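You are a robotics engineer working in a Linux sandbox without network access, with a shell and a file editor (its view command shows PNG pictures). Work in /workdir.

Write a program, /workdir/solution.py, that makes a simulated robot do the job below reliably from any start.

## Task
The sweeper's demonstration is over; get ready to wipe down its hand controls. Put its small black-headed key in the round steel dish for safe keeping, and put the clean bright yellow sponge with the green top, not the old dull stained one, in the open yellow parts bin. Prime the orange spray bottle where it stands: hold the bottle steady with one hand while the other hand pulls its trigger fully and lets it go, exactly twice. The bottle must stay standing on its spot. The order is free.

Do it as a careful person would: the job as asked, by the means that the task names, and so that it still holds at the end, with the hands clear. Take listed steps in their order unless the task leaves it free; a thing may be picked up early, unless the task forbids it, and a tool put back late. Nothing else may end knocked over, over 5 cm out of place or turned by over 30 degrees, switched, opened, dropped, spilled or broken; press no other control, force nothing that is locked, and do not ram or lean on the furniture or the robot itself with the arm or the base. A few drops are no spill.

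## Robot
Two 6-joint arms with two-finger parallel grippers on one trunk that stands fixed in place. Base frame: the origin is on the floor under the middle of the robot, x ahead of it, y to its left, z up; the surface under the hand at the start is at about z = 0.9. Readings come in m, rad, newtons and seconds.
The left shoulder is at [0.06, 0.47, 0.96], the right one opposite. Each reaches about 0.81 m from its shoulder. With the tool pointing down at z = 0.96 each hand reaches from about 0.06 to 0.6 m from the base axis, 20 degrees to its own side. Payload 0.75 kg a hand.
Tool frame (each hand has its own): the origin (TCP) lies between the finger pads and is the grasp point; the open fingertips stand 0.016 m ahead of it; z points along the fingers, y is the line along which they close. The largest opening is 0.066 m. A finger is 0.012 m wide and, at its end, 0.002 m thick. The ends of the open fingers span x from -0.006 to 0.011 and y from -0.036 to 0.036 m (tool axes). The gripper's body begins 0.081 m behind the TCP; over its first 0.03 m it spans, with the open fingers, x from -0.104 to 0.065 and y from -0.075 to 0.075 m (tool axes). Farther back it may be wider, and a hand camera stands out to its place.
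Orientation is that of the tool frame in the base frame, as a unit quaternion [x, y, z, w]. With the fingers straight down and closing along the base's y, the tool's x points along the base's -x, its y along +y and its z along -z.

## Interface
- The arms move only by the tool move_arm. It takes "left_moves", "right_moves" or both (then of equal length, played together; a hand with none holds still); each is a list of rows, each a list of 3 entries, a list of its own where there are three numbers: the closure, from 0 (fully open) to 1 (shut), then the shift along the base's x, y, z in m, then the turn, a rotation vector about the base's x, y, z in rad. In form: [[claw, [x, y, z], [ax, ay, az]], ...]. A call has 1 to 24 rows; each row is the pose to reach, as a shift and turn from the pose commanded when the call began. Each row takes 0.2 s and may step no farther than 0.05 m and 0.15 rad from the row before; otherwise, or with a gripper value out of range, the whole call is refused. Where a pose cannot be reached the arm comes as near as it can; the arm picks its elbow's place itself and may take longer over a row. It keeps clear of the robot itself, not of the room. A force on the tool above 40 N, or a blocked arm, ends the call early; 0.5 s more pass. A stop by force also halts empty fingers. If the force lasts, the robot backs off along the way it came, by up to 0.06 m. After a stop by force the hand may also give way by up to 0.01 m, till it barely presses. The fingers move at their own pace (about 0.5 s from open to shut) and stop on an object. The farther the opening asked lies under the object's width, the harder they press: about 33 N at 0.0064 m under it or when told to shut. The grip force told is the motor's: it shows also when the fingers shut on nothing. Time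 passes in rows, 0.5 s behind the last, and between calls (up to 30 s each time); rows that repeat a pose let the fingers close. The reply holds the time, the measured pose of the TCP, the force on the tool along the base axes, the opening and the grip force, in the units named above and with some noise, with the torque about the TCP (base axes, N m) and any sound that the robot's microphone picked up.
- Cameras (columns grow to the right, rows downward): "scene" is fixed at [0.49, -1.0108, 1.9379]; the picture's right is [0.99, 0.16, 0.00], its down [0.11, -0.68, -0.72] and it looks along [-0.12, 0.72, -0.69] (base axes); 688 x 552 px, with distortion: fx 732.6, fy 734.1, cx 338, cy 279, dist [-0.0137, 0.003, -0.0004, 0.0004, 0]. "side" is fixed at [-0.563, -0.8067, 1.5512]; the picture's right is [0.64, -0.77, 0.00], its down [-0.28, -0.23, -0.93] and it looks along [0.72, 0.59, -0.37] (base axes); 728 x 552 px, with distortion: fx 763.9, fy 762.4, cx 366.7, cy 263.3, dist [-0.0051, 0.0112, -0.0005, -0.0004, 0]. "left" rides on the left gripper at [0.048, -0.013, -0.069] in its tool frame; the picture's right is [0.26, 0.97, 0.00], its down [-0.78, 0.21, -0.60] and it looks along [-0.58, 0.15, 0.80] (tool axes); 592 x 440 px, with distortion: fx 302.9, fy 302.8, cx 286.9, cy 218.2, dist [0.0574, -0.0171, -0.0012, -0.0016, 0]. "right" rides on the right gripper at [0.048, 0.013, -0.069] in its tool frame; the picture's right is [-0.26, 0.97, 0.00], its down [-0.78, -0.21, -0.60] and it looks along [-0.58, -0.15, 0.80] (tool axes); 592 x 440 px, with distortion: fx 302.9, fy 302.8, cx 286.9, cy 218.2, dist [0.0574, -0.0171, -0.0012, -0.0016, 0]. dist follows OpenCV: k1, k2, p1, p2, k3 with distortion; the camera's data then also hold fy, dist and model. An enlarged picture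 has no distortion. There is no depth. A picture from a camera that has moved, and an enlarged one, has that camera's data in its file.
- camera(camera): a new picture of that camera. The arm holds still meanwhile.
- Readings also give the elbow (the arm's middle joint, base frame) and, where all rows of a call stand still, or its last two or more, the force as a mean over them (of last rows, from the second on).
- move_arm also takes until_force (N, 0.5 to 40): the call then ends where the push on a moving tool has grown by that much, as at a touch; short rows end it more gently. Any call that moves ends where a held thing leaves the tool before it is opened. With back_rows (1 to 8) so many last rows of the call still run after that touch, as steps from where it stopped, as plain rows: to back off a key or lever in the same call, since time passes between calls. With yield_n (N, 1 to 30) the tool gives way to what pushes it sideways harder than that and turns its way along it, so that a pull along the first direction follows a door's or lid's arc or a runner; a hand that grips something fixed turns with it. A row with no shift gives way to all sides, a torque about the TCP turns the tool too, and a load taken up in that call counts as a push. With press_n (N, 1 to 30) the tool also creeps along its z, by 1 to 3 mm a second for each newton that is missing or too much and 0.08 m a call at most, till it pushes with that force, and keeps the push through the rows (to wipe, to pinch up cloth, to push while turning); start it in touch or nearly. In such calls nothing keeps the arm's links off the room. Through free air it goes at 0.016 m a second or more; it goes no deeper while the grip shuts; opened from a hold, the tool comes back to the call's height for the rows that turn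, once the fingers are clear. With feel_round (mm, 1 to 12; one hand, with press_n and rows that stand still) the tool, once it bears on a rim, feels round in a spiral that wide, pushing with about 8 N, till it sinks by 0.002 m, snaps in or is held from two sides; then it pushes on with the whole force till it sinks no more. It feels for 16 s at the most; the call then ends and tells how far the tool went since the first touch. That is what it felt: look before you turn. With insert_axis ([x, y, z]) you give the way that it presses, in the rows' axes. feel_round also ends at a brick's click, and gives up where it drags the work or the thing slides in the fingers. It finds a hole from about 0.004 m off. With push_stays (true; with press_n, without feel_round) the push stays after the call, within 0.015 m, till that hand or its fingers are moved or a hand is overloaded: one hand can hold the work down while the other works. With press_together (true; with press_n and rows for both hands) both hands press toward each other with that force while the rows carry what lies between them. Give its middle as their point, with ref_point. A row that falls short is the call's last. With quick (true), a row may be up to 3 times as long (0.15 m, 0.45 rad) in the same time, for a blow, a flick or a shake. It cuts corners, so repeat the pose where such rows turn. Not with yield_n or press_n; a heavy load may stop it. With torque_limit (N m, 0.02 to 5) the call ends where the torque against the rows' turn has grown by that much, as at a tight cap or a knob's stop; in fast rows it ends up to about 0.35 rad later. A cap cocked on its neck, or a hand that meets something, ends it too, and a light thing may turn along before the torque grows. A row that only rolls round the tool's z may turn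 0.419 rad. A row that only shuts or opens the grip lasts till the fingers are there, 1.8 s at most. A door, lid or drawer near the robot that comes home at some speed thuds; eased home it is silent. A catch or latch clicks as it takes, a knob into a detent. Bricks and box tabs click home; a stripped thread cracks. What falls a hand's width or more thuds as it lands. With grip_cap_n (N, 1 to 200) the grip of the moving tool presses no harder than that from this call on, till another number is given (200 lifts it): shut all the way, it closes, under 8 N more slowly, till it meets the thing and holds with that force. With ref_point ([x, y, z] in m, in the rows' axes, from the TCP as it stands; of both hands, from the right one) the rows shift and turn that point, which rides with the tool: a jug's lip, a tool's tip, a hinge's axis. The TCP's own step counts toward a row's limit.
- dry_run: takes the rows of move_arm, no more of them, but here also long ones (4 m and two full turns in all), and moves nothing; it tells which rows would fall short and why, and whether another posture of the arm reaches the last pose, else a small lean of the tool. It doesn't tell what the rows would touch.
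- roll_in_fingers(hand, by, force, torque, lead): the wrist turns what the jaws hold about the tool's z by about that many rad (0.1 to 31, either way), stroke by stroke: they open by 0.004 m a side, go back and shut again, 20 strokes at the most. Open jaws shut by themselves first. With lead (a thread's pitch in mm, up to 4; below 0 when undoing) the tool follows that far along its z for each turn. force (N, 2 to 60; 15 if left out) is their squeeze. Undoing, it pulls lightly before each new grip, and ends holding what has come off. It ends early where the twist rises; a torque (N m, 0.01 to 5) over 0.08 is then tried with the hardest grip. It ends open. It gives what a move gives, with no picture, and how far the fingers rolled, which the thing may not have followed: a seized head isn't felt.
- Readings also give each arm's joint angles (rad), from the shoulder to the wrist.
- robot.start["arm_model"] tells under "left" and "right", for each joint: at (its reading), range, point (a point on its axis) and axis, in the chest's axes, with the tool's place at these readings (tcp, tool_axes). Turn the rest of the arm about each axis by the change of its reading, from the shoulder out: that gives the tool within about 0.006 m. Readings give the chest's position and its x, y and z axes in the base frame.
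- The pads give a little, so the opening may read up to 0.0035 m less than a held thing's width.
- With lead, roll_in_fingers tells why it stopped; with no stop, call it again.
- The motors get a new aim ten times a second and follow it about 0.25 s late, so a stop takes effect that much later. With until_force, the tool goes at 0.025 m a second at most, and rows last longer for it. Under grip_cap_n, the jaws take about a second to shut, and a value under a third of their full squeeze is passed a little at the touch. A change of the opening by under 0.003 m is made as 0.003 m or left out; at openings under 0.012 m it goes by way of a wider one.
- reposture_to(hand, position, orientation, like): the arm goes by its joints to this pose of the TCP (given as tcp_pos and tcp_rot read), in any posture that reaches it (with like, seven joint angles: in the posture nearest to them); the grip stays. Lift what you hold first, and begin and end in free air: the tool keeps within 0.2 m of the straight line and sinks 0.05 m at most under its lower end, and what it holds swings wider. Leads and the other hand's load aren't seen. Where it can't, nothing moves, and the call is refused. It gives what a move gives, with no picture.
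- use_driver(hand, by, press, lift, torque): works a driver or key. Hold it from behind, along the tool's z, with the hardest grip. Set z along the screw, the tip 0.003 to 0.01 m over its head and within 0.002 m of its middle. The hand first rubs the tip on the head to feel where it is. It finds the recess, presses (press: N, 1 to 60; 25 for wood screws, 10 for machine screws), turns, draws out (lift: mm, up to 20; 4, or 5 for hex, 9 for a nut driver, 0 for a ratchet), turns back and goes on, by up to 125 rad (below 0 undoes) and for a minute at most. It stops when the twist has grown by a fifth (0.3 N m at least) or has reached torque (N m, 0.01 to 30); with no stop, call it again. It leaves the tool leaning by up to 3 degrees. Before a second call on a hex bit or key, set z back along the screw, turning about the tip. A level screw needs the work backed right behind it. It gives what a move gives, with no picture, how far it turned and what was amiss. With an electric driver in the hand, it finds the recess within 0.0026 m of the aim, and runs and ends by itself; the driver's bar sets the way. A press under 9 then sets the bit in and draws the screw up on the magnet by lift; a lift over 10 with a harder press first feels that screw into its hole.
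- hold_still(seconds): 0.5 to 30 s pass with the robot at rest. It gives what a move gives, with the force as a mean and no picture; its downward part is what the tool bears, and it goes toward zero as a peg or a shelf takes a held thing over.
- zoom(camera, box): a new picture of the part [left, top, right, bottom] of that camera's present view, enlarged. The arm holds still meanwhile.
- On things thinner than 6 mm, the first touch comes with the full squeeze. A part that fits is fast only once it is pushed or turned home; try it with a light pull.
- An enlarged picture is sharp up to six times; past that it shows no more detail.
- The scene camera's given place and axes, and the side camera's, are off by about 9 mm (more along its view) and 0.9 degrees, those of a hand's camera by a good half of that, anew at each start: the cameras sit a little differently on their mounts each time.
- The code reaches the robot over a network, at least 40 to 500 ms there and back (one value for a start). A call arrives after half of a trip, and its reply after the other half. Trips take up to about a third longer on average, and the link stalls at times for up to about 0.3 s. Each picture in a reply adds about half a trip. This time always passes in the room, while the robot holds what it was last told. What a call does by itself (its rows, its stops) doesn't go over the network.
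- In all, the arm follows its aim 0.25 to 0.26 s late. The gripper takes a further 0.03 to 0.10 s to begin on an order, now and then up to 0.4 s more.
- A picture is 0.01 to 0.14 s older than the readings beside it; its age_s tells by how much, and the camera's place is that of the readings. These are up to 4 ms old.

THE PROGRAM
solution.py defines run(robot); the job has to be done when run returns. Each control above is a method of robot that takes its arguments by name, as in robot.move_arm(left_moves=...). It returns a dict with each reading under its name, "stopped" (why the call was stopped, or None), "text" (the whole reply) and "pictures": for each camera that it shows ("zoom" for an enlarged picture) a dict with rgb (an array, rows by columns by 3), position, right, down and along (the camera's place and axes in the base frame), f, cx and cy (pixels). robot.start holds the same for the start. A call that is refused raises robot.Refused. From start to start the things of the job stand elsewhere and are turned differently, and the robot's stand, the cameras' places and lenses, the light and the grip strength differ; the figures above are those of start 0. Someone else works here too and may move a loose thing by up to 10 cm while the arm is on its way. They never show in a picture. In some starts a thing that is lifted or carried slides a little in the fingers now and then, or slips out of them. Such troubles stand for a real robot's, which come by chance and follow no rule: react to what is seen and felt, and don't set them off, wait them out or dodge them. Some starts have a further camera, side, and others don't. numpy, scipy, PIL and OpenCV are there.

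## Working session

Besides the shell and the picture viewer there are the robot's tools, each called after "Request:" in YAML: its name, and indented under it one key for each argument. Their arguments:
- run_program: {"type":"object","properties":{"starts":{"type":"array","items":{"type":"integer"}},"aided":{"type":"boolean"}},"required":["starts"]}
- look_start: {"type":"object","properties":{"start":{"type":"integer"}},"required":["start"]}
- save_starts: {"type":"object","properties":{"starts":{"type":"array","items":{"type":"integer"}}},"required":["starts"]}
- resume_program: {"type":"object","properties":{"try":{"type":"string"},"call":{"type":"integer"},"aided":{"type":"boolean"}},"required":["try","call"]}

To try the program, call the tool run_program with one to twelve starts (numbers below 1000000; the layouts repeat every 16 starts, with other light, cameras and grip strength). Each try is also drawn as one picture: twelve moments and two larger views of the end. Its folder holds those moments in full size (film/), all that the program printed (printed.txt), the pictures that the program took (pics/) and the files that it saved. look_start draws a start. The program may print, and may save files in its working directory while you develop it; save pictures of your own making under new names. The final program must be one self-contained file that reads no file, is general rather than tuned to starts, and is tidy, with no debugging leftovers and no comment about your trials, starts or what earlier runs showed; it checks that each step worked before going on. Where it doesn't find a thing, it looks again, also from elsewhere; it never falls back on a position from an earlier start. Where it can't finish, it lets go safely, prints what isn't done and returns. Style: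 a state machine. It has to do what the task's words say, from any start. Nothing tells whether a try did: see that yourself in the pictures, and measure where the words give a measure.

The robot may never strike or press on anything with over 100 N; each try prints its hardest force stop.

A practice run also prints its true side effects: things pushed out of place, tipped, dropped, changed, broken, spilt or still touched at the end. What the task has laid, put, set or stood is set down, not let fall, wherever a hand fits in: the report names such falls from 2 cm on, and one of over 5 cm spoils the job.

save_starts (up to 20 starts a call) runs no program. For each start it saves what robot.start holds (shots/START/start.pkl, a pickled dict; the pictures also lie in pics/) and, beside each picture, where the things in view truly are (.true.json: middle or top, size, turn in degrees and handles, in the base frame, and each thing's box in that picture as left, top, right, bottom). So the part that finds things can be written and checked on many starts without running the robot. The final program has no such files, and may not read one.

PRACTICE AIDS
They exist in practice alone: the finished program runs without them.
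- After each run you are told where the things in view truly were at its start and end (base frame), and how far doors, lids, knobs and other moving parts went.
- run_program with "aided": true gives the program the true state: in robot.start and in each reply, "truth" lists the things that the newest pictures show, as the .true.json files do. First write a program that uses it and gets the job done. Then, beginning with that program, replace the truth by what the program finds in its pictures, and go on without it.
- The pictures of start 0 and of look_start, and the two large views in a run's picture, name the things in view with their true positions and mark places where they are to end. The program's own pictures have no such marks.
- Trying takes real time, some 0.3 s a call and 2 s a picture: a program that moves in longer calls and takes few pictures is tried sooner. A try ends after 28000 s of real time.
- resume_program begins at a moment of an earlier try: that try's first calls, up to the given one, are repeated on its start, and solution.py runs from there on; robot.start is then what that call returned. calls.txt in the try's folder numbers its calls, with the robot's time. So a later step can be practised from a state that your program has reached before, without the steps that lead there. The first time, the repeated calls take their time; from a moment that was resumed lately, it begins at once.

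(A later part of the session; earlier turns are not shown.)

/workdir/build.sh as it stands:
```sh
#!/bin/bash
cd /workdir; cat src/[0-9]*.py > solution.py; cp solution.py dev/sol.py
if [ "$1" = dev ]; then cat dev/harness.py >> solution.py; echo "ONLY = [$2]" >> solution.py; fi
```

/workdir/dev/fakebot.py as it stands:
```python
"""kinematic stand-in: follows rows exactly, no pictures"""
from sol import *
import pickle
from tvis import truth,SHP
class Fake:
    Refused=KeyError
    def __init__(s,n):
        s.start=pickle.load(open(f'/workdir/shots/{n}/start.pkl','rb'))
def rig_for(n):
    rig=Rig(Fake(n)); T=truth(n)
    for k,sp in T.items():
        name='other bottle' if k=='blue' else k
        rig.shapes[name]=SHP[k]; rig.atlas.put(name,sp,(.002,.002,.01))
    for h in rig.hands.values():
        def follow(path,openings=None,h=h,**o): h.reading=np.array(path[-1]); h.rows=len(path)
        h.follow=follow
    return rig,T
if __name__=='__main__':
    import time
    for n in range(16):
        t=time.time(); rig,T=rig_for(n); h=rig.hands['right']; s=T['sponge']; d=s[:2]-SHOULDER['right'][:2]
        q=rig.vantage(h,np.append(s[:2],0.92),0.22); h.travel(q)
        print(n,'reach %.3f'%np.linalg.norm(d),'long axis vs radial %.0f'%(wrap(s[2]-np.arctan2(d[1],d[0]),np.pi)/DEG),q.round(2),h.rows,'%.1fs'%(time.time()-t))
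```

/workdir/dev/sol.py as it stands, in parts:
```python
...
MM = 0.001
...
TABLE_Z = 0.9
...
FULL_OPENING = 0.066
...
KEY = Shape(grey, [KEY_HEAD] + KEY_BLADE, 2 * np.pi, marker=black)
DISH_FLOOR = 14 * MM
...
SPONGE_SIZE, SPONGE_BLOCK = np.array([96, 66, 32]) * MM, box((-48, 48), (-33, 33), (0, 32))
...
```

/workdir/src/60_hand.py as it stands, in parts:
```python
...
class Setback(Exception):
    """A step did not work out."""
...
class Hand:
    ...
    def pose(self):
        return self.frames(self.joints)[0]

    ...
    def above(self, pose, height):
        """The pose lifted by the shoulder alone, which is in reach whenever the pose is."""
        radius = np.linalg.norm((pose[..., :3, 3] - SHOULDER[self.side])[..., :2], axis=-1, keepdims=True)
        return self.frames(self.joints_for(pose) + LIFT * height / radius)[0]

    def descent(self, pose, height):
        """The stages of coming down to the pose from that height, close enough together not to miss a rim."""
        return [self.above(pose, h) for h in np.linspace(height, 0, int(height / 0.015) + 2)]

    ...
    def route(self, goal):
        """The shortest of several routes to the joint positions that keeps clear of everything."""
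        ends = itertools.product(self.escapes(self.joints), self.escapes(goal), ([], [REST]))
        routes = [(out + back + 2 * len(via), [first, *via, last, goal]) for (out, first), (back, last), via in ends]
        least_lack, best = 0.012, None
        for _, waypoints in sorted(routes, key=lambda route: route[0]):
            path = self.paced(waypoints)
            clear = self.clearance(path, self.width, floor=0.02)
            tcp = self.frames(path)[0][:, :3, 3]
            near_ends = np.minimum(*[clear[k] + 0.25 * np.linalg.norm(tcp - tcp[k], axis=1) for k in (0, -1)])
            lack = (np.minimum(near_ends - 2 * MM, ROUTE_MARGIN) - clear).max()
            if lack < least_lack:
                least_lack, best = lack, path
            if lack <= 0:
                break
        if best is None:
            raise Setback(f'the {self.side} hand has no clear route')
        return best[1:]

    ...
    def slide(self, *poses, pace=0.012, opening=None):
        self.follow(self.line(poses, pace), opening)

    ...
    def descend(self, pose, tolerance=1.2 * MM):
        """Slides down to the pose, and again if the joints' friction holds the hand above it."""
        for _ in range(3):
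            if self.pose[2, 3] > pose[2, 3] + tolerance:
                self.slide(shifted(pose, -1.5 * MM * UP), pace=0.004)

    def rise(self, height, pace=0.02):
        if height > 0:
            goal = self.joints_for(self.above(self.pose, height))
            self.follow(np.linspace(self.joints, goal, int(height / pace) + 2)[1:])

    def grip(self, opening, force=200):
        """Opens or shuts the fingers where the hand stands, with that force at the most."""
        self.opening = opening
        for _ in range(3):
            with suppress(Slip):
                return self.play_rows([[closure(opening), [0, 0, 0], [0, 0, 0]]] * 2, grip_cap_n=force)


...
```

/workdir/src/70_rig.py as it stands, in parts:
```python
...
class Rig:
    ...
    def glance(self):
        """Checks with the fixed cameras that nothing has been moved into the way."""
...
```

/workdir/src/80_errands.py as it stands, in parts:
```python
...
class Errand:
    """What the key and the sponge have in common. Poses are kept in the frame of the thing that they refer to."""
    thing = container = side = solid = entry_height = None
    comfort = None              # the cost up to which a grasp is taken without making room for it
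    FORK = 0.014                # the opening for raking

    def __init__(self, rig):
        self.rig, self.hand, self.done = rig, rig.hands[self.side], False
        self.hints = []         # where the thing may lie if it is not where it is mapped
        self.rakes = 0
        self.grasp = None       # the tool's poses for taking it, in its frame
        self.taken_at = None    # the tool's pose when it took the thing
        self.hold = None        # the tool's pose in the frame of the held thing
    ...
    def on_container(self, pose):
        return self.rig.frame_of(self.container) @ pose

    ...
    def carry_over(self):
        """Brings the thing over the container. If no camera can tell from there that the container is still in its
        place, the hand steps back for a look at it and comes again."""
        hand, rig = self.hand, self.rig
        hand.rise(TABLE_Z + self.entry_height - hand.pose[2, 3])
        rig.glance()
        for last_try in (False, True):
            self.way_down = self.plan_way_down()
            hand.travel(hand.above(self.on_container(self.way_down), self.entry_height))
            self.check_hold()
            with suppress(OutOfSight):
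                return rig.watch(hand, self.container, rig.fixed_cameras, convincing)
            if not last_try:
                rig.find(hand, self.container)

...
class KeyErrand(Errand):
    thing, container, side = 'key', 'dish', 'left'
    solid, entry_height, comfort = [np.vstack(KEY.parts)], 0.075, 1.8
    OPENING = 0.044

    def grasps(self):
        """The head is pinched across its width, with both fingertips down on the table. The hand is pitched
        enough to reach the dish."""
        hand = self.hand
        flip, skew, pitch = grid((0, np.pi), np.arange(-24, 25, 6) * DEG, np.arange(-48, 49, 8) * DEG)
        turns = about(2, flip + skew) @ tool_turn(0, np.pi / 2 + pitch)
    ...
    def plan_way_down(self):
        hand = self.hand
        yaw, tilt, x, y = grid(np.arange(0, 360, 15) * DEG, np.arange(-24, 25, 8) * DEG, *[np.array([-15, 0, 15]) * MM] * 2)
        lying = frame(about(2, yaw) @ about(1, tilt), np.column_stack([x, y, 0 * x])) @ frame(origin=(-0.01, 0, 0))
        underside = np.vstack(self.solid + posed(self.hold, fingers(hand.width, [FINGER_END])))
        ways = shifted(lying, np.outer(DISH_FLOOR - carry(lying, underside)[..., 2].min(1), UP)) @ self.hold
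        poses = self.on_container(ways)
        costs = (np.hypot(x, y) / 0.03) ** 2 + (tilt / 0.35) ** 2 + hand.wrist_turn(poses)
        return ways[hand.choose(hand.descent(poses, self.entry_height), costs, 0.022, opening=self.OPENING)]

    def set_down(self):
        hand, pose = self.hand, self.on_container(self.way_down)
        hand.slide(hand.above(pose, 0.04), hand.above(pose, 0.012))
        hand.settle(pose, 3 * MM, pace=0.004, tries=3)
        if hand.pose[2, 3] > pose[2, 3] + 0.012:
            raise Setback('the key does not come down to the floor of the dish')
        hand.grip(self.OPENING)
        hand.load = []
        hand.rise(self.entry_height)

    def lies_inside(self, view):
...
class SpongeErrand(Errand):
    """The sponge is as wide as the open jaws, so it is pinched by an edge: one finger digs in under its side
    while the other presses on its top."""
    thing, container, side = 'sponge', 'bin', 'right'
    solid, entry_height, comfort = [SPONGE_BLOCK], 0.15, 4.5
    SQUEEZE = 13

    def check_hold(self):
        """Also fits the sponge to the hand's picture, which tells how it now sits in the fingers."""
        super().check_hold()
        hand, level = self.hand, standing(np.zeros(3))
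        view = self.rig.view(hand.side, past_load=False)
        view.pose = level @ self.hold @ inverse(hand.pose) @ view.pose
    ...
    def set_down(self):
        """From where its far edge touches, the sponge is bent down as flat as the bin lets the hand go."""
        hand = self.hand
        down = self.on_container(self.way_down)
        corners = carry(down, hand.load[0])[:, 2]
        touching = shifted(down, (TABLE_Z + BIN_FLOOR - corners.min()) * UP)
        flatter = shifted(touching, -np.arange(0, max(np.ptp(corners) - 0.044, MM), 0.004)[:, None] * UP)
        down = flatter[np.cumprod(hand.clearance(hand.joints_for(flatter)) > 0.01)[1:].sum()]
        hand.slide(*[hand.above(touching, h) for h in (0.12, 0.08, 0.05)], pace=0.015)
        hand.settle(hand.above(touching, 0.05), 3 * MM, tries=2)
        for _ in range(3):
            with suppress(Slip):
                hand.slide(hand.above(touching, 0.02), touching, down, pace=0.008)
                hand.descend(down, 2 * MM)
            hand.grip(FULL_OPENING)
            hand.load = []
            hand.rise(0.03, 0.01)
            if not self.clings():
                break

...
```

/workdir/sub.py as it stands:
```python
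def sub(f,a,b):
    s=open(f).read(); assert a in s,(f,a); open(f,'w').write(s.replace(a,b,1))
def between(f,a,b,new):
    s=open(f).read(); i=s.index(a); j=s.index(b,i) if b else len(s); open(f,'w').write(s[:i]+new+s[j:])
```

```bash
cd /workdir && cat src/85_priming.py src/90_job.py; cat dev/harness.py
```

```text
# ---------------------------------------------------------------- priming the bottle

class Priming:
    """One hand holds the bottle under its neck. The other comes from the side, with one finger behind the
    collar and one before the trigger, and pulls by shutting. Poses are kept in the bottle's frame."""
    PULLS = 2
    STANDOFF, GAP = 0.075, 0.028
    SHIFT = (2 * MM, 2 * MM, 4 * DEG)       # how far a grip may move the bottle
    COLLAR_RADIUS, TRIGGER_FRONT, TRIGGER_STROKE, PULL_HEIGHT = 16.5 * MM, 46 * MM, 13 * MM, 214 * MM

    def __init__(self, rig):
        self.rig, self.pulls = rig, 0
        self.holder = self.puller = self.hold = self.straddle = None
        self.engaged = []       # the hands that are at the bottle
        self.spot = None        # where the bottle stood when it was taken hold of
        self.unmoved = True

    @property
    def done(self):
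        return self.pulls >= self.PULLS

    def faults(self):
        checks = {f'the trigger was pulled {self.pulls} times, not {self.PULLS}': self.pulls == self.PULLS,
                  'the bottle is not seen standing on its spot': self.unmoved}
        return [fault for fault, passed in checks.items() if not passed]

    def on_bottle(self, pose):
        return self.rig.frame_of('bottle') @ pose

    def straddles(self):
        """The finger's upper edge bears on the trigger; the lower it lies, the less force the pull takes."""
        side, skew, dip, roll = grid((-1, 1), np.arange(-24, 31, 6) * DEG, np.arange(-6, 25, 6) * DEG, (0, np.pi))
        turns = tool_turn(side * (np.pi / 2 + skew), dip, roll)
        front = self.TRIGGER_FRONT * np.cos(skew) + 6 * MM * abs(np.sin(skew))
        depth = 7 * MM + np.maximum(0, -self.TRIGGER_FRONT * np.sin(skew))
        middle = (front - self.COLLAR_RADIUS) / 2 + 1 * MM
        height = self.PULL_HEIGHT - 5 * MM - (depth + 6 * MM) * np.tan(dip + FINGER_TAPER)
        poses = tip_at(turns, middle * np.cos(skew) - depth * np.sin(skew),
                       side * (middle * np.sin(skew) + depth * np.cos(skew)), height)
        under_head = HEAD_FIELD.nearest(np.eye(4), carry(poses, finger_skin(FULL_OPENING)))
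        return poses, ((skew - 10 * DEG) / 0.3) ** 2 + (dip / 0.5) ** 2 + crowding(under_head, 0.009)

    def holds(self):
        azimuth, dip, roll, height = grid(np.arange(0, 360, 10) * DEG, np.arange(-10, 31, 10) * DEG, (0, np.pi),
                                          np.array([138, 150, 162, 174, 184]) * MM)
        poses = backed(frame(tool_turn(azimuth, dip, roll), np.outer(height, UP)), 4 * MM)
        askew = ramp(height, 0.18, 0.14) * np.sin(azimuth) ** 2
        by_body = BOTTLE.field.nearest(np.eye(4), carry(shifted(poses, -5 * MM * UP), finger_skin(FULL_OPENING)))
        by_trigger = TRIGGER_FIELD.nearest(np.eye(4), carry(poses, finger_skin(0.034)))
        costs = 4 * askew + (dip / 0.7) ** 2 + crowding(by_body, 0.014) + crowding(by_trigger, 0.015)
        return poses, np.where(by_body > 3 * MM, costs, np.inf)

    def plan(self):
        """Picks the hands and their poses."""
        (straddles, straddle_costs), (holds, hold_costs) = self.straddles(), self.holds()

        def shortlist(hand, poses, costs, count):
            stages = [backed(self.on_bottle(poses), back) for back in (0, self.STANDOFF / 2, self.STANDOFF)]
            return hand.ranked(stages, costs, 0.025, count, touching=['bottle'])

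        puller_skin = np.vstack([HAND_SKIN, finger_skin(FULL_OPENING)])
        best = (np.inf,)
        for holder, puller in itertools.permutations(self.rig.hands.values()):
            pulling = shortlist(puller, straddles, straddle_costs, 25)
            for hold_cost, hold in shortlist(holder, holds, hold_costs, 150) if pulling else ():
                costs, index = map(np.array, zip(*pulling))
                if hold_cost + costs[0] >= best[0]:
                    break
                apart = np.minimum(*[ARM_FIELDS[0].nearest(holds[hold], carry(backed(straddles[index], back), puller_skin))
                                     for back in (0, self.STANDOFF / 2)])
                costs = np.where(apart > 0.008, hold_cost + costs + crowding(apart, 0.032), np.inf)
                if costs.min() < best[0]:
                    best = (costs.min(), holder, puller, holds[hold], straddles[index[costs.argmin()]])
        if len(best) == 1:
            raise Setback('the hands find no room at the bottle')
        _, self.holder, self.puller, self.hold, self.straddle = best

    def stand_by(self, hand, pose):
        hand.grip(FULL_OPENING)
        hand.travel(backed(self.on_bottle(pose), self.STANDOFF))
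        self.rig.watch(hand, 'bottle')

    def take_hold(self):
        hand = self.holder
        self.rig.take_clicks()
        self.stand_by(self.puller, self.straddle)
        self.stand_by(hand, self.hold)
        self.engaged, self.spot = [hand], self.rig.atlas['bottle']
        hand.settle(backed(self.on_bottle(self.hold), 0.03), 3 * MM)
        self.rig.watch(hand, 'bottle')
        hand.settle(self.on_bottle(self.hold), 1.5 * MM, pace=0.008)
        hand.grip(0.0, 20)
        self.check_hold()
        self.rig.atlas.loosen('bottle', self.SHIFT)

    def check_hold(self):
        if not (0.022 < self.holder.width < 0.055 and self.holder.squeeze > 8):
            raise Setback('the bottle is not held')

    def reach_trigger(self):
        hand = self.puller
        self.rig.watch(hand, 'bottle')
        self.engaged = [hand, self.holder]
        for tolerance in (3 * MM, 1.2 * MM):
            hand.settle(backed(self.on_bottle(self.straddle), self.GAP), tolerance)
            self.rig.watch(hand, 'bottle')
        hand.settle(self.on_bottle(self.straddle), 1.5 * MM, pace=0.005)
        self.rig.watch(hand, 'bottle')
        hand.settle(self.on_bottle(self.straddle), 2 * MM, pace=0.005, tries=2)
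        self.check_hold()
        self.pulls += self.rig.take_clicks()

    def follow_trigger(self, share):
        """Shifts the hand by a share of the trigger's stroke, so that shutting leaves the bottle unmoved."""
        self.puller.nudge(np.eye(6)[1] * -np.sign(self.straddle[0, 1]) * share * self.TRIGGER_STROKE)

    def pull(self):
        """Shuts on the trigger. A pull that has begun is carried through, since it counts once it has clicked."""
        hand = self.puller
        with suppress(Setback):
            self.follow_trigger(0.5)
        for force in (20, 200, 200):
            with suppress(Setback):
                hand.grip(0.0, force)
        home = 0.038 < hand.width < 0.055 and hand.squeeze > 12
        self.pulls += max(self.rig.take_clicks(), home)
        if not home:
            raise Setback('the trigger was not pulled home')

    def release(self):
        """Opens, and draws the fingers back from the trigger."""
        hand = self.puller
        hand.grip(FULL_OPENING)
        self.rig.atlas.loosen('bottle', self.SHIFT)
        self.follow_trigger(-0.5)
        hand.slide(backed(self.on_bottle(self.straddle), self.GAP), pace=0.006)

    def let_go(self):
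        """The hands leave the bottle the way they came, the one at the trigger first."""
        while self.engaged:
            hand = self.engaged[0]
            hand.grip(FULL_OPENING)
            pose = self.on_bottle(self.hold if hand is self.holder else self.straddle)
            hand.slide(backed(pose, self.STANDOFF), pace=0.008)
            self.engaged.pop(0)
            self.pulls += self.rig.take_clicks()

    def check_bottle(self):
        rig = self.rig
        seen = any('bottle' in rig.look(camera, 'bottle') for camera in (self.holder.side, *rig.fixed_cameras))
        self.unmoved = seen and np.linalg.norm(rig.atlas['bottle'][:2] - self.spot[:2]) < 0.03


# ---------------------------------------------------------------- the job

class State(Enum):
    SURVEY = auto()
    CALIBRATE = auto()
    CHOOSE = auto()
    FIND = auto()
    MAKE_ROOM = auto()
    PICK = auto()
    CARRY = auto()
    SET_DOWN = auto()
    PUT_BACK = auto()
    PLAN_PRIMING = auto()
    HOLD_BOTTLE = auto()
    REACH_TRIGGER = auto()
    PULL = auto()
    RELEASE = auto()
    LET_GO = auto()
    RECOVER = auto()
    GIVE_UP = auto()
    REPORT = auto()
    DONE = auto()


class Job:
    """Each state is the method of its name, which returns the next state. A Setback leads to RECOVER."""
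    PATIENCE = 7    # setbacks after which a chore is left; twice as many end the job

    def __init__(self, robot):
        self.rig = Rig(robot)
        self.priming = Priming(self.rig)
        self.chores = [KeyErrand(self.rig), SpongeErrand(self.rig), self.priming]
        self.chore, self.setbacks = None, Counter()

    def run(self):
        state = State.SURVEY
        while state is not State.DONE:
            state = self.step(state)

    def step(self, state):
        try:
            return getattr(self, state.name.lower())()
        except Setback as setback:
            print(f'{state.name}: {setback}')
            self.setbacks[self.chore] += 1
            return State.RECOVER if self.setbacks[self.chore] < 2 * self.PATIENCE else State.GIVE_UP

    def worth_trying(self, chore):
        return not chore.done and self.setbacks[chore] < self.PATIENCE

    def survey(self):
        rig = self.rig
        for camera in rig.fixed_cameras:
            rig.study(rig.view(camera, rig.robot.start['pictures'][camera]), {'sponge'} - set(rig.shapes))
        return State.CALIBRATE

    def calibrate(self):
        """Where the fingers do not stand out from what lies behind them, the hand tries again over the table."""
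        for hand in self.rig.hands.values():
            for place in lookouts(hand)[:3]:
                if self.rig.calibrate(hand):
                    break
                self.rig.face(hand, np.array([[*place, TABLE_Z]]), 0.3)
        return State.CHOOSE

    def choose(self):
        chore = next(filter(self.worth_trying, self.chores), None)
        if chore is not self.chore:
            for hand in self.rig.hands.values():
                hand.rest()
        if chore is None:
            return State.REPORT
        self.chore = chore
        return State.PLAN_PRIMING if chore is self.priming else State.FIND

    def find(self):
        """Looks into the container, and for the thing if it is not there."""
        rig, errand = self.rig, self.chore
        if 'bottle' not in rig.shapes:
            rig.find(errand.hand, 'bottle')
        rig.find(errand.hand, errand.container)
        errand.done = errand.lies_inside(rig.view(errand.side))
        if errand.done:
            return State.CHOOSE
        rig.find(errand.hand, errand.thing, errand.hints)
        return State.PICK if errand.plan_grasp() else State.MAKE_ROOM

    def make_room(self):
        """Rakes the thing into the open. Where that cannot be done, a cramped grasp has to do."""
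        self.setbacks[self.chore] += 1
        try:
            self.chore.rake_clear()
        except NoRoom:
            if self.chore.grasp is None:
                raise
            return State.PICK
        self.chore.let_go()
        return State.CHOOSE

    def pick(self):
        self.chore.pick()
        return State.CARRY

    def carry(self):
        """If there is no way into the container with this hold, the thing is put back to be taken anew."""
        try:
            self.chore.carry_over()
        except NoRoom:
            self.setbacks[self.chore] += 1
            return State.PUT_BACK
        return State.SET_DOWN

    def set_down(self):
        self.chore.set_down()
        self.chore.let_go()
        return State.FIND

    def put_back(self):
        self.chore.put_back()
        self.chore.let_go()
        return State.CHOOSE

    def plan_priming(self):
        for hand in self.rig.hands.values():
            hand.rest()
        for hand in self.rig.hands.values():
            self.rig.find(hand, 'bottle')
            hand.rest()
        self.priming.plan()
        return State.HOLD_BOTTLE

    def hold_bottle(self):
        self.priming.take_hold()
        return State.REACH_TRIGGER

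    def reach_trigger(self):
        self.priming.reach_trigger()
        return State.LET_GO if self.priming.done else State.PULL

    def pull(self):
        self.priming.pull()
        return State.RELEASE

    def release(self):
        self.priming.release()
        return State.LET_GO if self.priming.done else State.REACH_TRIGGER

    def let_go(self):
        if self.priming.engaged:
            self.priming.let_go()
            self.priming.check_bottle()
        return State.CHOOSE

    def recover(self):
        if self.chore is None:
            return State.CALIBRATE
        if self.chore is self.priming:
            return State.LET_GO
        if self.chore.hand.load and self.chore.holding():
            return State.CARRY if self.worth_trying(self.chore) else State.PUT_BACK
        self.chore.let_go()
        return State.CHOOSE

    def give_up(self):
        for hand in self.rig.hands.values():
            with suppress(Setback):
                hand.grip(FULL_OPENING)
                hand.load = []
                hand.rest()
        return State.REPORT

    def report(self):
        faults = [fault for chore in self.chores for fault in chore.faults()]
        print('Not done: ' + '; '.join(faults) if faults else 'The job is done.')
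        return State.DONE


def run(robot):
    Job(robot).run()


# ================= development harness
import pickle, time, traceback
_trace = open('trace.txt', 'w', buffering=1)
def _t(*a): print(*a, file=_trace)
class _Rec:
    def __init__(s, robot):
        s.r, s.start, s.Refused, s.log, s.n, s.clock, s.fmax, s.last = robot, robot.start, robot.Refused, [], 0, 0, 0, robot.start
    def __getattr__(s, n):
        def f(**k):
            r = getattr(s.r, n)(**k); s.n += 1; s.clock = r.get('clock', s.clock); s.last = r
            s.log.append((n, k, {a: b for a, b in r.items() if a != 'pictures'}))
            if n == 'move_arm':
                side = 'left' if 'left_moves' in k else 'right'; F = np.linalg.norm(r[side + '_force']); s.fmax = max(s.fmax, F)
                extra = [l for l in r['text'].split('\n') if any(w in l for w in ('sound', 'short', 'heard', 'near', 'clear'))]
                _t('  #%d %s %d rows tcp %s w %.1f g %.0f F %.0f q %s %s %s' % (s.n, side[0], len(k[side + '_moves']), np.round(r[side + '_tcp_pos'], 3), r[side + '_gripper_width'] * 1000, r[side + '_grip_force'], F, np.round(np.delete(r[side + '_joint angles'], 2) * JOINT_SIGNS[side], 2), ' | '.join(extra), (r['stopped'] or '')[:90]))
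            else:
                _t('  #%d %s %s' % (s.n, n, k.get('camera', '')), *[(t['centre'], t.get('yaw'), t.get('tilt')) for t in r.get('truth', []) if t['name'] == 'sponge'])
            return r
        return f
_step, _learn, _study, _refit, _settle, _ranked, _mount = Job.step, Rig.learn, Rig.study, Rig.refit, Hand.settle, Hand.ranked, fit_mount
def step(self, state):
    r = self.rig.robot; _t('== %s %s at call %d, %.0f s' % (state.name, type(self.chore).__name__, r.n, r.clock))
    nxt = _step(self, state)
    if nxt is State.RECOVER: _t('!! setback')
    return nxt
def learn(self, view, name, g):
    d = g.spot - np.append(self.atlas[name], [0, 0, 0]) if name in self.shapes else g.spot * 0
    new = name not in self.shapes; _draw(view, g, (0, 255, 255)); ok = _learn(self, view, name, g)
    _t('     %s%s %.2f %.2f %.0f [%.1f %.1f %.1f|%.1f %.1f %.1f] at %.3f %.3f %.0f %s' % (name, ' NEW' * new, g.score, g.seen, g.support, *(d[[0, 1, 3]] * 1000), *(wrap(d[[4, 5, 2]]) / DEG), *g.spot[:2], wrap(g.spot[2]) / DEG, 'chi %s' % _chi[:] + ('' if ok else ' GATED'))); _chi.clear()
    return ok
_chi = []; _update = Atlas.update
def update(self, slopes, information, pull, limit=np.inf):
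    w = np.linalg.inv(np.eye(6) + information @ self.doubt(slopes)) @ pull
    _chi.append(int(w @ np.linalg.lstsq(information, pull, rcond=1e-7)[0])); return _update(self, slopes, information, pull, limit)
Atlas.update = update
_holding, _match = SpongeErrand.check_hold, match
def holding(self):
    global match
    def m(view, *a):
        g = _match(view, *a)
        if g: _draw(view, g, (0, 255, 255)); cv2.imwrite('fit_%03d_held.jpg' % self.rig.robot.n, view.dbg[..., ::-1])
        _t('     held fit', g and '%.2f %.2f %.0f' % (g.score, g.seen, g.support), g and (g.spot / [MM, MM, DEG, MM, DEG, DEG]).round()); return g
    match = m
    try: ok = _holding(self)
    finally: match = _match
    _t('     held', ok, 'centre in tool', (carry(inverse(self.hold), np.array([[0, 0, .016]]))[0] * 1000).round(1)); return ok
SpongeErrand.check_hold = holding
_clings = SpongeErrand.clings
def clings(self):
    c = _clings(self); _t('     clings', c); return c
SpongeErrand.clings = clings
def _inside(cls):
    f = cls.lies_inside
    def g(self, view):
        c = f(self, view); _t('     inside', c); return c
    cls.lies_inside = g
_inside(KeyErrand); _inside(SpongeErrand)
def _draw(view, g, col):
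    if not hasattr(view, 'dbg'):
        view.dbg = np.clip(view.rgb, 0, 255).astype(np.uint8); view.dbg[view.blocked > 0, 2] |= 64
    for p in view.project(outline(view, *g.shape.at(g.spot), 3)[0]): cv2.circle(view.dbg, tuple(int(x) for x in np.clip(np.rint(p), -999, 9999)), 1, col, -1)
def refit(self, view, name):
    g, s = _refit(self, view, name)
    if s >= 0.1 and not plausible(g):
        _t('     (%s? %s in sight %.2f)' % (name, g and '%.2f %.2f %.0f' % (g.score, g.seen, g.support), s))
        if g: _draw(view, g, (255, 0, 255))
    return g, s
def study(self, view, wanted=()):
    n = self.robot.n; seen = _study(self, view, wanted)
    cv2.imwrite('fit_%03d_%s.jpg' % (n, view.camera), getattr(view, 'dbg', view.rgb.clip(0, 255).astype(np.uint8))[..., ::-1]); return seen
def settle(self, pose, *a, **k):
    _settle(self, pose, *a, **k); _t('     settle miss (tool)', (self.pose[:3, :3].T @ gap(self.pose, pose)[:3] * 1000).round(1))
def ranked(self, stages, costs, margin, count=1, **c):
    t = time.time(); f = _ranked(self, stages, costs, margin, count, **c)
    if f:
        q = self.joints_for(np.array(stages)[:, f[0][1]])
        _t('     plan %s cost %.2f own %.2f clear %s q %s %.1fs' % (self.side, f[0][0], costs[f[0][1]], (self.clearance(q, **c) * 1000).round(), q[0].round(2), time.time() - t))
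    else: _t('     plan none')
    return f
def fit_mount(*a):
    m, s = _mount(*a); _t('     mount support %.2f' % s); return m, s
Job.step, Rig.learn, Rig.study, Rig.refit, Hand.settle, Hand.ranked = step, learn, study, refit, settle, ranked
def run(robot):
    r = _Rec(robot); job = Job(r)
    if ONLY: job.chores = [job.chores[k] for k in ONLY]; Job.PATIENCE = 4
    try: job.run()
    finally:
        print('max force %.0f' % r.fmax, 'heard', [(i + 1, l[2]['heard']) for i, l in enumerate(r.log) if 'heard' in l[2]]); pickle.dump(r.log, open('log.pkl', 'wb'))

PROBE = False
_pull = Priming.pull
def pull(self):
    if PROBE and self.pulls == 0:
        h = self.puller; self.follow_trigger(0.5); out = []
        for cap in (8, 11, 14, 17, 20, 200):
            h.grip(0.0, cap); h.grip(0.0, cap); c = self.rig.call('camera', camera=h.side)
            out.append('%.1f/%.0f/%s' % (h.width * 1000, h.squeeze, [t['now'] for t in c['truth'] if t['name'] == 'degreaser spray trigger']))
        P = self.straddle; print('az %.0f dip %.0f' % (np.arctan2(P[1, 2], P[0, 2]) / DEG, -np.arcsin(P[2, 2]) / DEG), *out); self.rig.take_clicks(); self.pulls = 1
    else: _pull(self)
Priming.pull = pull
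```

```bash
cd /workdir; ls runs | tail -5; ls runs/030 | head -20; ls runs/030/* | head -30; cat tr.sh summ.py
```

```text
030_start29
030_start30
031_start0
031_start14
031_start9
#!/bin/bash
# tr.sh run from to : trace lines between two call numbers (fixtures seen by fixed cameras left out)
awk -v a=$2 -v b=$3 '/^  #/{n=substr($1,2)+0; fx=($3=="scene"||$3=="side")} /^==/{fx=0} n>=a && n<=b && !(fx && /^ +\(?(bin|dish|bottle)\?? / && !/GATED|NEW|, [0-9]+\]/)' runs/$1/trace.txt | grep -v "other bottle" | cut -c1-${4:-150}
import json,pickle,glob,sys,numpy as np
for s in map(int,sys.argv[1:]):
    d=pickle.load(open(f'shots/{s}/start.pkl','rb'))
    th={}
    for f in glob.glob(f'shots/{s}/pics/*.true.json'):
        for t in json.load(open(f))['things']: th[t['name']]=t
    print('==',s,list(d['pictures']),d['pictures']['scene']['position'],d['pictures']['scene']['rgb'].shape,d['left_tcp_pos'],d['right_tcp_pos'],d['chest position'])
    for n,t in sorted(th.items()):
        print('   ',n,t['centre'],t.get('size',''),t.get('yaw',''),t.get('tilt',''),t.get('foot_top_z',''),t.get('corners',''),t.get('handles',''))ls: cannot access 'runs/030': No such file or directory
ls: cannot access 'runs/030/*': No such file or directory
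```

```bash
cd /workdir && ls runs/030_start30 runs/030_start25; cat runs/030_start30/printed.txt; cat runs/030_start25/printed.txt; grep -n "==" runs/030_start30/trace.txt | head -30; ./tr.sh 030_start30 30 60 170
```

```text
runs/030_start25:
calls.txt
film
film.png
fit_000_scene.jpg
fit_000_side.jpg
fit_004_left.jpg
fit_008_right.jpg
fit_010_scene.jpg
fit_011_side.jpg
fit_013_scene.jpg
fit_014_side.jpg
fit_015_left.jpg
fit_017_scene.jpg
fit_021_scene.jpg
fit_022_side.jpg
fit_023_left.jpg
fit_026_scene.jpg
fit_027_side.jpg
fit_028_left.jpg
fit_030_left.jpg
fit_036_scene.jpg
fit_037_side.jpg
fit_039_scene.jpg
fit_040_side.jpg
fit_041_left.jpg
fit_042_scene.jpg
fit_050_scene.jpg
fit_051_side.jpg
fit_052_left.jpg
fit_055_scene.jpg
fit_056_side.jpg
fit_058_scene.jpg
fit_060_scene.jpg
fit_061_right.jpg
fit_064_scene.jpg
fit_065_right.jpg
fit_067_scene.jpg
fit_068_right.jpg
fit_070_right.jpg
fit_078_held.jpg
fit_080_scene.jpg
fit_084_scene.jpg
fit_085_right.jpg
fit_087_scene.jpg
fit_089_scene.jpg
fit_090_right.jpg
fit_092_scene.jpg
fit_093_right.jpg
fit_095_right.jpg
fit_101_held.jpg
fit_103_scene.jpg
fit_105_scene.jpg
fit_106_held.jpg
fit_107_right.jpg
fit_108_scene.jpg
fit_120_scene.jpg
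fit_121_right.jpg
fit_124_scene.jpg
fit_126_scene.jpg
fit_127_side.jpg
fit_129_scene.jpg
fit_130_side.jpg
fit_132_scene.jpg
fit_133_side.jpg
fit_134_left.jpg
fit_136_scene.jpg
fit_137_side.jpg
fit_139_scene.jpg
fit_140_side.jpg
fit_142_scene.jpg
fit_143_right.jpg
fit_145_scene.jpg
fit_146_side.jpg
fit_149_scene.jpg
fit_151_scene.jpg
fit_152_right.jpg
fit_155_scene.jpg
fit_157_scene.jpg
fit_159_scene.jpg
fit_160_left.jpg
fit_162_left.jpg
fit_165_right.jpg
fit_168_right.jpg
fit_170_right.jpg
fit_172_right.jpg
fit_180_right.jpg
fit_181_right.jpg
fit_186_right.jpg
fit_190_right.jpg
fit_202_left.jpg
fit_204_scene.jpg
fit_206_scene.jpg
fit_208_scene.jpg
fit_210_scene.jpg
fit_212_scene.jpg
fit_213_side.jpg
log.pkl
pics
printed.txt
solution.py
trace.txt

runs/030_start30:
calls.txt
film
film.png
fit_000_scene.jpg
fit_000_side.jpg
fit_004_left.jpg
fit_008_right.jpg
fit_010_scene.jpg
fit_011_left.jpg
fit_013_scene.jpg
fit_016_scene.jpg
fit_017_left.jpg
fit_020_scene.jpg
fit_022_scene.jpg
fit_024_scene.jpg
fit_025_left.jpg
fit_028_left.jpg
fit_034_scene.jpg
fit_036_scene.jpg
fit_037_left.jpg
fit_038_scene.jpg
fit_043_scene.jpg
fit_044_left.jpg
fit_047_scene.jpg
fit_049_scene.jpg
fit_051_scene.jpg
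fit_052_right.jpg
fit_055_scene.jpg
fit_056_side.jpg
fit_057_right.jpg
fit_059_scene.jpg
fit_060_side.jpg
fit_062_scene.jpg
fit_063_right.jpg
fit_065_right.jpg
fit_071_held.jpg
fit_073_scene.jpg
fit_074_side.jpg
fit_076_scene.jpg
fit_077_held.jpg
fit_078_right.jpg
fit_079_scene.jpg
fit_092_scene.jpg
fit_093_right.jpg
fit_096_scene.jpg
fit_098_scene.jpg
fit_100_scene.jpg
fit_101_left.jpg
fit_103_scene.jpg
fit_105_scene.jpg
fit_107_scene.jpg
fit_109_scene.jpg
fit_110_right.jpg
fit_112_scene.jpg
fit_114_scene.jpg
fit_117_scene.jpg
fit_119_scene.jpg
fit_120_side.jpg
fit_121_left.jpg
fit_124_scene.jpg
fit_125_side.jpg
fit_127_scene.jpg
fit_128_side.jpg
fit_130_scene.jpg
fit_131_side.jpg
fit_132_right.jpg
fit_135_right.jpg
fit_138_left.jpg
fit_141_left.jpg
fit_144_left.jpg
fit_147_left.jpg
fit_155_left.jpg
fit_158_left.jpg
fit_160_left.jpg
fit_162_left.jpg
fit_174_right.jpg
fit_176_scene.jpg
fit_178_scene.jpg
fit_180_scene.jpg
fit_182_scene.jpg
fit_184_scene.jpg
log.pkl
pics
printed.txt
solution.py
trace.txt
SET_DOWN: the left hand was stopped in row 4 (left hand): the held thing left the tool; the commanded pose is now the measured one
The job is done.
max force 28 heard [(149, 'click'), (164, 'click')]
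CARRY: the right hand was stopped in row 4 (right hand): the held thing left the tool; the commanded pose is now the measured one
CARRY: the right hand was stopped in row 1 (right hand): the held thing left the tool; the commanded pose is now the measured one
The job is done.
max force 21 heard [(82, 'thud'), (174, 'click'), (192, 'click')]
1:== SURVEY NoneType at call 0, 0 s
12:== CALIBRATE NoneType at call 0, 0 s
26:== CHOOSE NoneType at call 8, 6 s
27:== FIND KeyErrand at call 8, 6 s
64:== PICK KeyErrand at call 17, 14 s
101:== CARRY KeyErrand at call 32, 35 s
125:== SET_DOWN KeyErrand at call 38, 38 s
128:== RECOVER KeyErrand at call 39, 41 s
131:== CHOOSE KeyErrand at call 41, 43 s
132:== FIND KeyErrand at call 41, 43 s
145:== CHOOSE KeyErrand at call 45, 45 s
160:== FIND SpongeErrand at call 49, 51 s
193:== PICK SpongeErrand at call 57, 57 s
228:== CARRY SpongeErrand at call 71, 73 s
256:== SET_DOWN SpongeErrand at call 79, 83 s
270:== FIND SpongeErrand at call 90, 98 s
283:== CHOOSE SpongeErrand at call 94, 101 s
290:== PLAN_PRIMING Priming at call 96, 104 s
353:== HOLD_BOTTLE Priming at call 114, 132 s
420:== REACH_TRIGGER Priming at call 137, 161 s
444:== PULL Priming at call 147, 169 s
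449:== RELEASE Priming at call 151, 174 s
453:== REACH_TRIGGER Priming at call 154, 177 s
474:== PULL Priming at call 162, 183 s
479:== RELEASE Priming at call 166, 188 s
483:== LET_GO Priming at call 169, 192 s
490:== CHOOSE Priming at call 174, 199 s
521:== REPORT Priming at call 184, 216 s
  #30 l 2 rows tcp [0.472 0.165 0.918] w 25.6 g 8 F 10 q [-0.6   0.52  1.31 -0.12  1.21 -2.14]  
  #31 l 2 rows tcp [0.471 0.165 0.918] w 24.8 g 33 F 11 q [-0.6   0.52  1.31 -0.12  1.21 -2.14]  
  #32 l 5 rows tcp [0.471 0.162 0.959] w 24.8 g 33 F 9 q [-0.6   0.44  1.3  -0.12  1.22 -2.14]  
== CARRY KeyErrand at call 32, 35 s
  #33 l 1 rows tcp [0.472 0.163 0.977] w 24.8 g 32 F 10 q [-0.6   0.41  1.3  -0.12  1.22 -2.14]  
  #34 camera scene
     sponge 0.90 1.00 168 [0.0 0.9 -0.3|0.1 -0.0 0.0] at 0.597 -0.138 43 chi [0]
     plan left cost 0.16 own 0.04 clear [50. 50. 50. 45. 38. 31. 23.] q [-0.3   0.53  1.01 -0.09  1.35 -2.37] 0.1s
  #35 l 6 rows tcp [0.582 0.291 1.006] w 24.8 g 32 F 25 q [-0.3   0.52  1.03 -0.09  1.33 -2.36]  
  #36 camera scene
     sponge 0.90 1.00 168 [0.1 0.9 -0.3|0.1 -0.0 0.0] at 0.597 -0.138 43 chi [0]
  #37 camera left
     dish 0.98 0.44 485 [-0.6 -1.7 1.8|-0.0 -0.1 -0.1] at 0.587 0.278 0 chi [0]
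  #38 camera scene
     sponge 0.90 1.00 168 [0.0 0.9 -0.3|0.1 -0.0 0.0] at 0.597 -0.138 43 chi [0]
== SET_DOWN KeyErrand at call 38, 38 s
  #39 l 6 rows tcp [0.588 0.292 0.965] w 0.0 g 23 F 1 q [-0.29  0.61  0.99 -0.1   1.36 -2.36]  stopped in row 4 (left hand): the held thing left the tool; the commanded p
!! setback
== RECOVER KeyErrand at call 39, 41 s
  #40 l 2 rows tcp [0.588 0.292 0.965] w 66.0 g 0 F 1 q [-0.29  0.61  0.99 -0.1   1.36 -2.36]  
  #41 l 1 rows tcp [0.587 0.292 0.988] w 66.0 g 0 F 10 q [-0.29  0.57  0.99 -0.1   1.36 -2.36]  
== CHOOSE KeyErrand at call 41, 43 s
== FIND KeyErrand at call 41, 43 s
     plan left cost 0.34 own 0.23 clear [50.] q [-0.45  0.12  1.34  0.06  1.17 -2.21] 0.0s
  #42 l 6 rows tcp [0.509 0.263 1.117] w 66.0 g 0 F 21 q [-0.45  0.12  1.32  0.04  1.16 -2.19]  
  #43 camera scene
     sponge 0.90 1.00 168 [0.1 0.9 -0.3|0.1 -0.0 0.0] at 0.597 -0.138 43 chi [0]
  #44 camera left
     dish 0.97 1.00 527 [-3.3 -0.8 1.8|0.2 -0.2 -0.1] at 0.584 0.279 -0 chi [1]
  #45 camera left
     inside True
== CHOOSE KeyErrand at call 45, 45 s
  #46 l 10 rows tcp [0.425 0.395 1.197] w 66.0 g 0 F 17 q [-0.2  -0.18  1.38  0.    1.48 -1.01]  
  #47 camera scene
     sponge 0.90 1.00 168 [0.1 0.9 -0.3|0.1 -0.0 -0.0] at 0.597 -0.138 43 chi [0]
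  #48 l 9 rows tcp [0.312 0.469 1.237] w 66.0 g 0 F 14 q [ 0.01 -0.45  1.44 -0.01  1.75  0.03]  
  #49 camera scene
     sponge 0.91 1.00 168 [0.1 0.9 -0.3|0.1 -0.0 -0.0] at 0.597 -0.138 43 chi [0]
== FIND SpongeErrand at call 49, 51 s
     plan right cost 0.30 own 0.29 clear [50.] q [ 0.12 -0.04  1.11 -0.    1.89  0.  ] 0.0s
  #50 r 5 rows tcp [ 0.41  -0.433  1.203] w 66.0 g 0 F 22 q [ 0.13 -0.02  1.1  -0.06  1.9  -0.02]  
  #51 camera scene
     sponge 0.91 1.00 168 [0.1 0.9 -0.3|0.1 -0.0 -0.0] at 0.597 -0.138 43 chi [0]
  #52 camera right
     bin 0.78 0.96 955 [-0.6 1.5 -0.9|-0.2 0.9 -0.3] at 0.524 -0.413 82 chi [1]
     sponge 0.96 0.43 156 [1.7 -3.5 -0.3|-0.1 -0.0 -0.5] at 0.601 -0.142 42 chi [0]
  #53 camera right
     inside False
     plan right cost 0.46 own 0.32 clear [50.] q [0.45 0.48 0.97 0.31 1.27 1.43] 0.0s
  #54 r 13 rows tcp [ 0.547 -0.172  1.05 ] w 66.0 g 0 F 12 q [0.47 0.5  0.96 0.24 1.29 1.43]  
  #55 camera scene
     sponge 0.89 1.00 168 [-0.1 1.5 -0.2|0.1 -0.0 0.4] at 0.599 -0.136 43 chi [0]
  #56 camera side
     (sponge? 0.47 1.00 128 in sight 1.00)
  #57 camera right
     sponge 0.99 1.00 658 [0.7 0.3 4.2|-0.2 -0.0 0.7] at 0.599 -0.138 43 chi [1]
     bin 0.82 0.17 465 [-2.4 -1.9 -0.6|0.1 -0.2 179.3] at 0.525 -0.414 -98 chi [0]
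     plan right cost 1.87 own 1.19 clear [50. 36. 22. 19. 14.] q [ 0.73  0.68  0.92 -0.51  1.09  0.05] 0.1s
== PICK SpongeErrand at call 57, 57 s
  #58 r 10 rows tcp [ 0.568 -0.156  0.999] w 66.0 g 0 F 17 q [ 0.6   0.6   0.96 -0.16  1.19  0.74]  
  #59 camera scene
     sponge 0.92 1.00 170 [-0.3 1.1 -0.2|0.1 -0.0 0.1] at 0.599 -0.136 43 chi [0]
  #60 camera side
     (sponge? 0.49 1.00 138 in sight 1.00)
```

```bash
cd /workdir && python - <<'EOF'
from sub import *
f='src/80_errands.py'
sub(f,"""    thing = container = side = solid = entry_height = None
    comfort = None              # the cost up to which a grasp is taken without making room for it
""","""    thing = container = side = solid = None
    clear_height = None         # over the table, at which the hand is clear of the container
    hover = None                # over its resting place, at which the thing arrives
    comfort = None              # the cost up to which a grasp is taken without making room for it
""")
sub(f,"""        hand.rise(TABLE_Z + self.entry_height - hand.pose[2, 3])
        rig.glance()""","""        hand.rise(TABLE_Z + self.clear_height - hand.pose[2, 3])
        rig.glance()""")
sub(f,"hand.above(self.on_container(self.way_down), self.entry_height))","hand.above(self.on_container(self.way_down), self.hover))")
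sub(f,"""        hand.grip(FULL_OPENING)
        hand.rise(TABLE_Z + self.entry_height - hand.pose[2, 3])""","""        hand.grip(FULL_OPENING)
        hand.rise(TABLE_Z + self.clear_height - hand.pose[2, 3])""")
sub(f,"solid, entry_height, comfort = [np.vstack(KEY.parts)], 0.075, 1.8","solid, clear_height, hover, comfort = [np.vstack(KEY.parts)], 0.08, 0.042, 1.8")
sub(f,"hand.descent(poses, self.entry_height)","hand.descent(poses, self.clear_height)")
sub(f,"hand.slide(hand.above(pose, 0.04), hand.above(pose, 0.012))","hand.slide(hand.above(pose, 0.035), hand.above(pose, 0.012))")
sub(f,"        hand.rise(self.entry_height)\n","        hand.rise(self.clear_height - DISH_FLOOR)\n")
sub(f,"solid, entry_height, comfort = [SPONGE_BLOCK], 0.15, 4.5","solid, clear_height, hover, comfort = [SPONGE_BLOCK], 0.15, 0.15, 4.5")
sub(f,"""                hand.descend(down, 2 * MM)
            hand.grip(FULL_OPENING)""","""                hand.descend(down, 2 * MM)
            if hand.pose[2, 3] > touching[2, 3] + 0.012:
                raise Setback('the sponge does not come down to the floor of the bin')
            hand.grip(FULL_OPENING)""")
sub('src/60_hand.py',"routes = [(out + back + 2 * len(via),","routes = [(out + 1.2 * back + 2 * len(via),")
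EOF
grep -n entry_height src/*.py dev/*.py | head; cat dev/tplan.py; ./build.sh dev; python -c "import solution"
```

```text
dev/errands_straddle.py:6:    entry_height = None
dev/errands_straddle.py:36:        hand.travel(hand.above(self.on_container(self.way_down[0]), self.entry_height))
dev/errands_straddle.py:52:    entry_height = 0.075
dev/errands_straddle.py:88:        stages = [hand.above(poses, h) for h in (0, 0.03, self.entry_height)]
dev/errands_straddle.py:99:        hand.rise(self.entry_height)
dev/errands_straddle.py:117:    entry_height = 0.16
dev/errands_straddle.py:195:        hand.rise(self.entry_height - 0.04)
dev/sol.py:1356:    thing = container = side = solid = entry_height = None
dev/sol.py:1443:        hand.rise(TABLE_Z + self.entry_height - hand.pose[2, 3])
dev/sol.py:1449:        hand.travel(hand.above(self.on_container(self.way_down), self.entry_height))
"""plans everything on true maps with a kinematic stand-in"""
import sys,time,traceback
from fakebot import *
import sol
def dry(n,T2=None):
    rig,T=rig_for(n); out=[]
    if T2:
        for k,sp in T2.items(): rig.atlas.put(k,sp,(.002,.002,.01))
    rig.watch=lambda *a: None; rig.glance=lambda: None; rig.vouched={'bin','dish'}; rig.picture=lambda *a: None; SpongeErrand.check_hold=lambda s:True; SpongeErrand.clings=lambda s:False
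    def view(cam,*a,**k):
        v=View(dict(rgb=np.full((440,592,3),(150,117,82),np.uint8),f=300,cx=296,cy=220,right=[1,0,0],down=[0,-1,0],along=[0,0,-1],position=[.45,0,2.5])); return v
    rig.view=view
    def grip(self,o,force=200): self.opening=o; self.width=max(o,self.obj); self.squeeze=20 if o<self.obj else 0
    Hand.grip=grip
    R=Hand.ranked
    def ranked(self,stages,costs,margin,count=1,**c):
        f=R(self,stages,costs,margin,count,**c)
        if f and count==1 and len(stages)>1:
            q=self.joints_for(np.array(stages)[:,f[0][1]]); out.append('%.1f/%.1f c%.0f e%.2f'%(f[0][0],costs[f[0][1]],self.clearance(q,**c).min()*1000,q[:,2].min()))
        return f
    Hand.ranked=ranked; t=time.time()
    for E,side,w in ((KeyErrand,'left',.025),(SpongeErrand,"right",.026)):
        e=E(rig); h=e.hand=rig.hands[side]; h.obj=w
        try:
            for nm in (e.container,e.thing):
                sh=rig.shapes[nm]; rig.face(h,np.append(rig.atlas[nm][:2],TABLE_Z+sh.middle),0.14+0.9*sh.extent)
            while not e.plan_grasp():
                sp=rig.atlas[e.thing]; sh=rig.shapes[e.thing]; h.obj=0; e.rake_clear(); out.append('DRAG %s'%((e.hints[0]-sp[:2])*1000).round()); e.let_go(); h.obj=w
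                rig.shapes[e.thing]=sh; rig.atlas.put(e.thing,np.append(e.hints[0],sp[2]),(.002,.002,.01))
                if e.rakes>3: raise Setback('drags')
            e.pick(); e.carry_over(); h.obj=0; h.check=1; e.check_hold=lambda:None; e.set_down(); e.let_go()
        except Setback as s: out.append(str(s))
        h.load=[]; h.reading=REST.copy(); out.append('|')
    p=Priming(rig)
    try:
        p.plan(); az=lambda P:np.arctan2(P[1,2],P[0,2])/DEG; dip=lambda P:-np.arcsin(P[2,2])/DEG
        ap=ARM_FIELDS[0].nearest(p.hold,carry(p.straddle,np.vstack([HAND_SKIN,finger_skin(.066)])))
        out.append('pull %s az %.0f dip %.0f cam %s; hold az %.0f dip %.0f z %.0f cam %s apart %.0f'%(p.puller.side[0],az(p.straddle),dip(p.straddle),'du'[int(p.straddle[2,0]>0)],az(p.hold),dip(p.hold),p.hold[2,3]*1000,'du'[int(p.hold[2,0]>0)],ap*1000))
        p.holder.obj=.037; p.puller.obj=.05; p.take_hold(); p.reach_trigger(); out.append('e%.2f %.2f w%.2f %.2f'%(p.puller.joints[2],p.holder.joints[2],p.puller.joints[4],p.holder.joints[4])); p.pull(); p.release(); p.let_go()
        for h in rig.hands.values(): h.follow(h.route(REST))
    except Setback as s: out.append(str(s))
    Hand.ranked=R
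    print(n,*out,'%.1fs'%(time.time()-t))
if __name__=='__main__':
    for n in map(int,sys.argv[1:]): dry(n)
```

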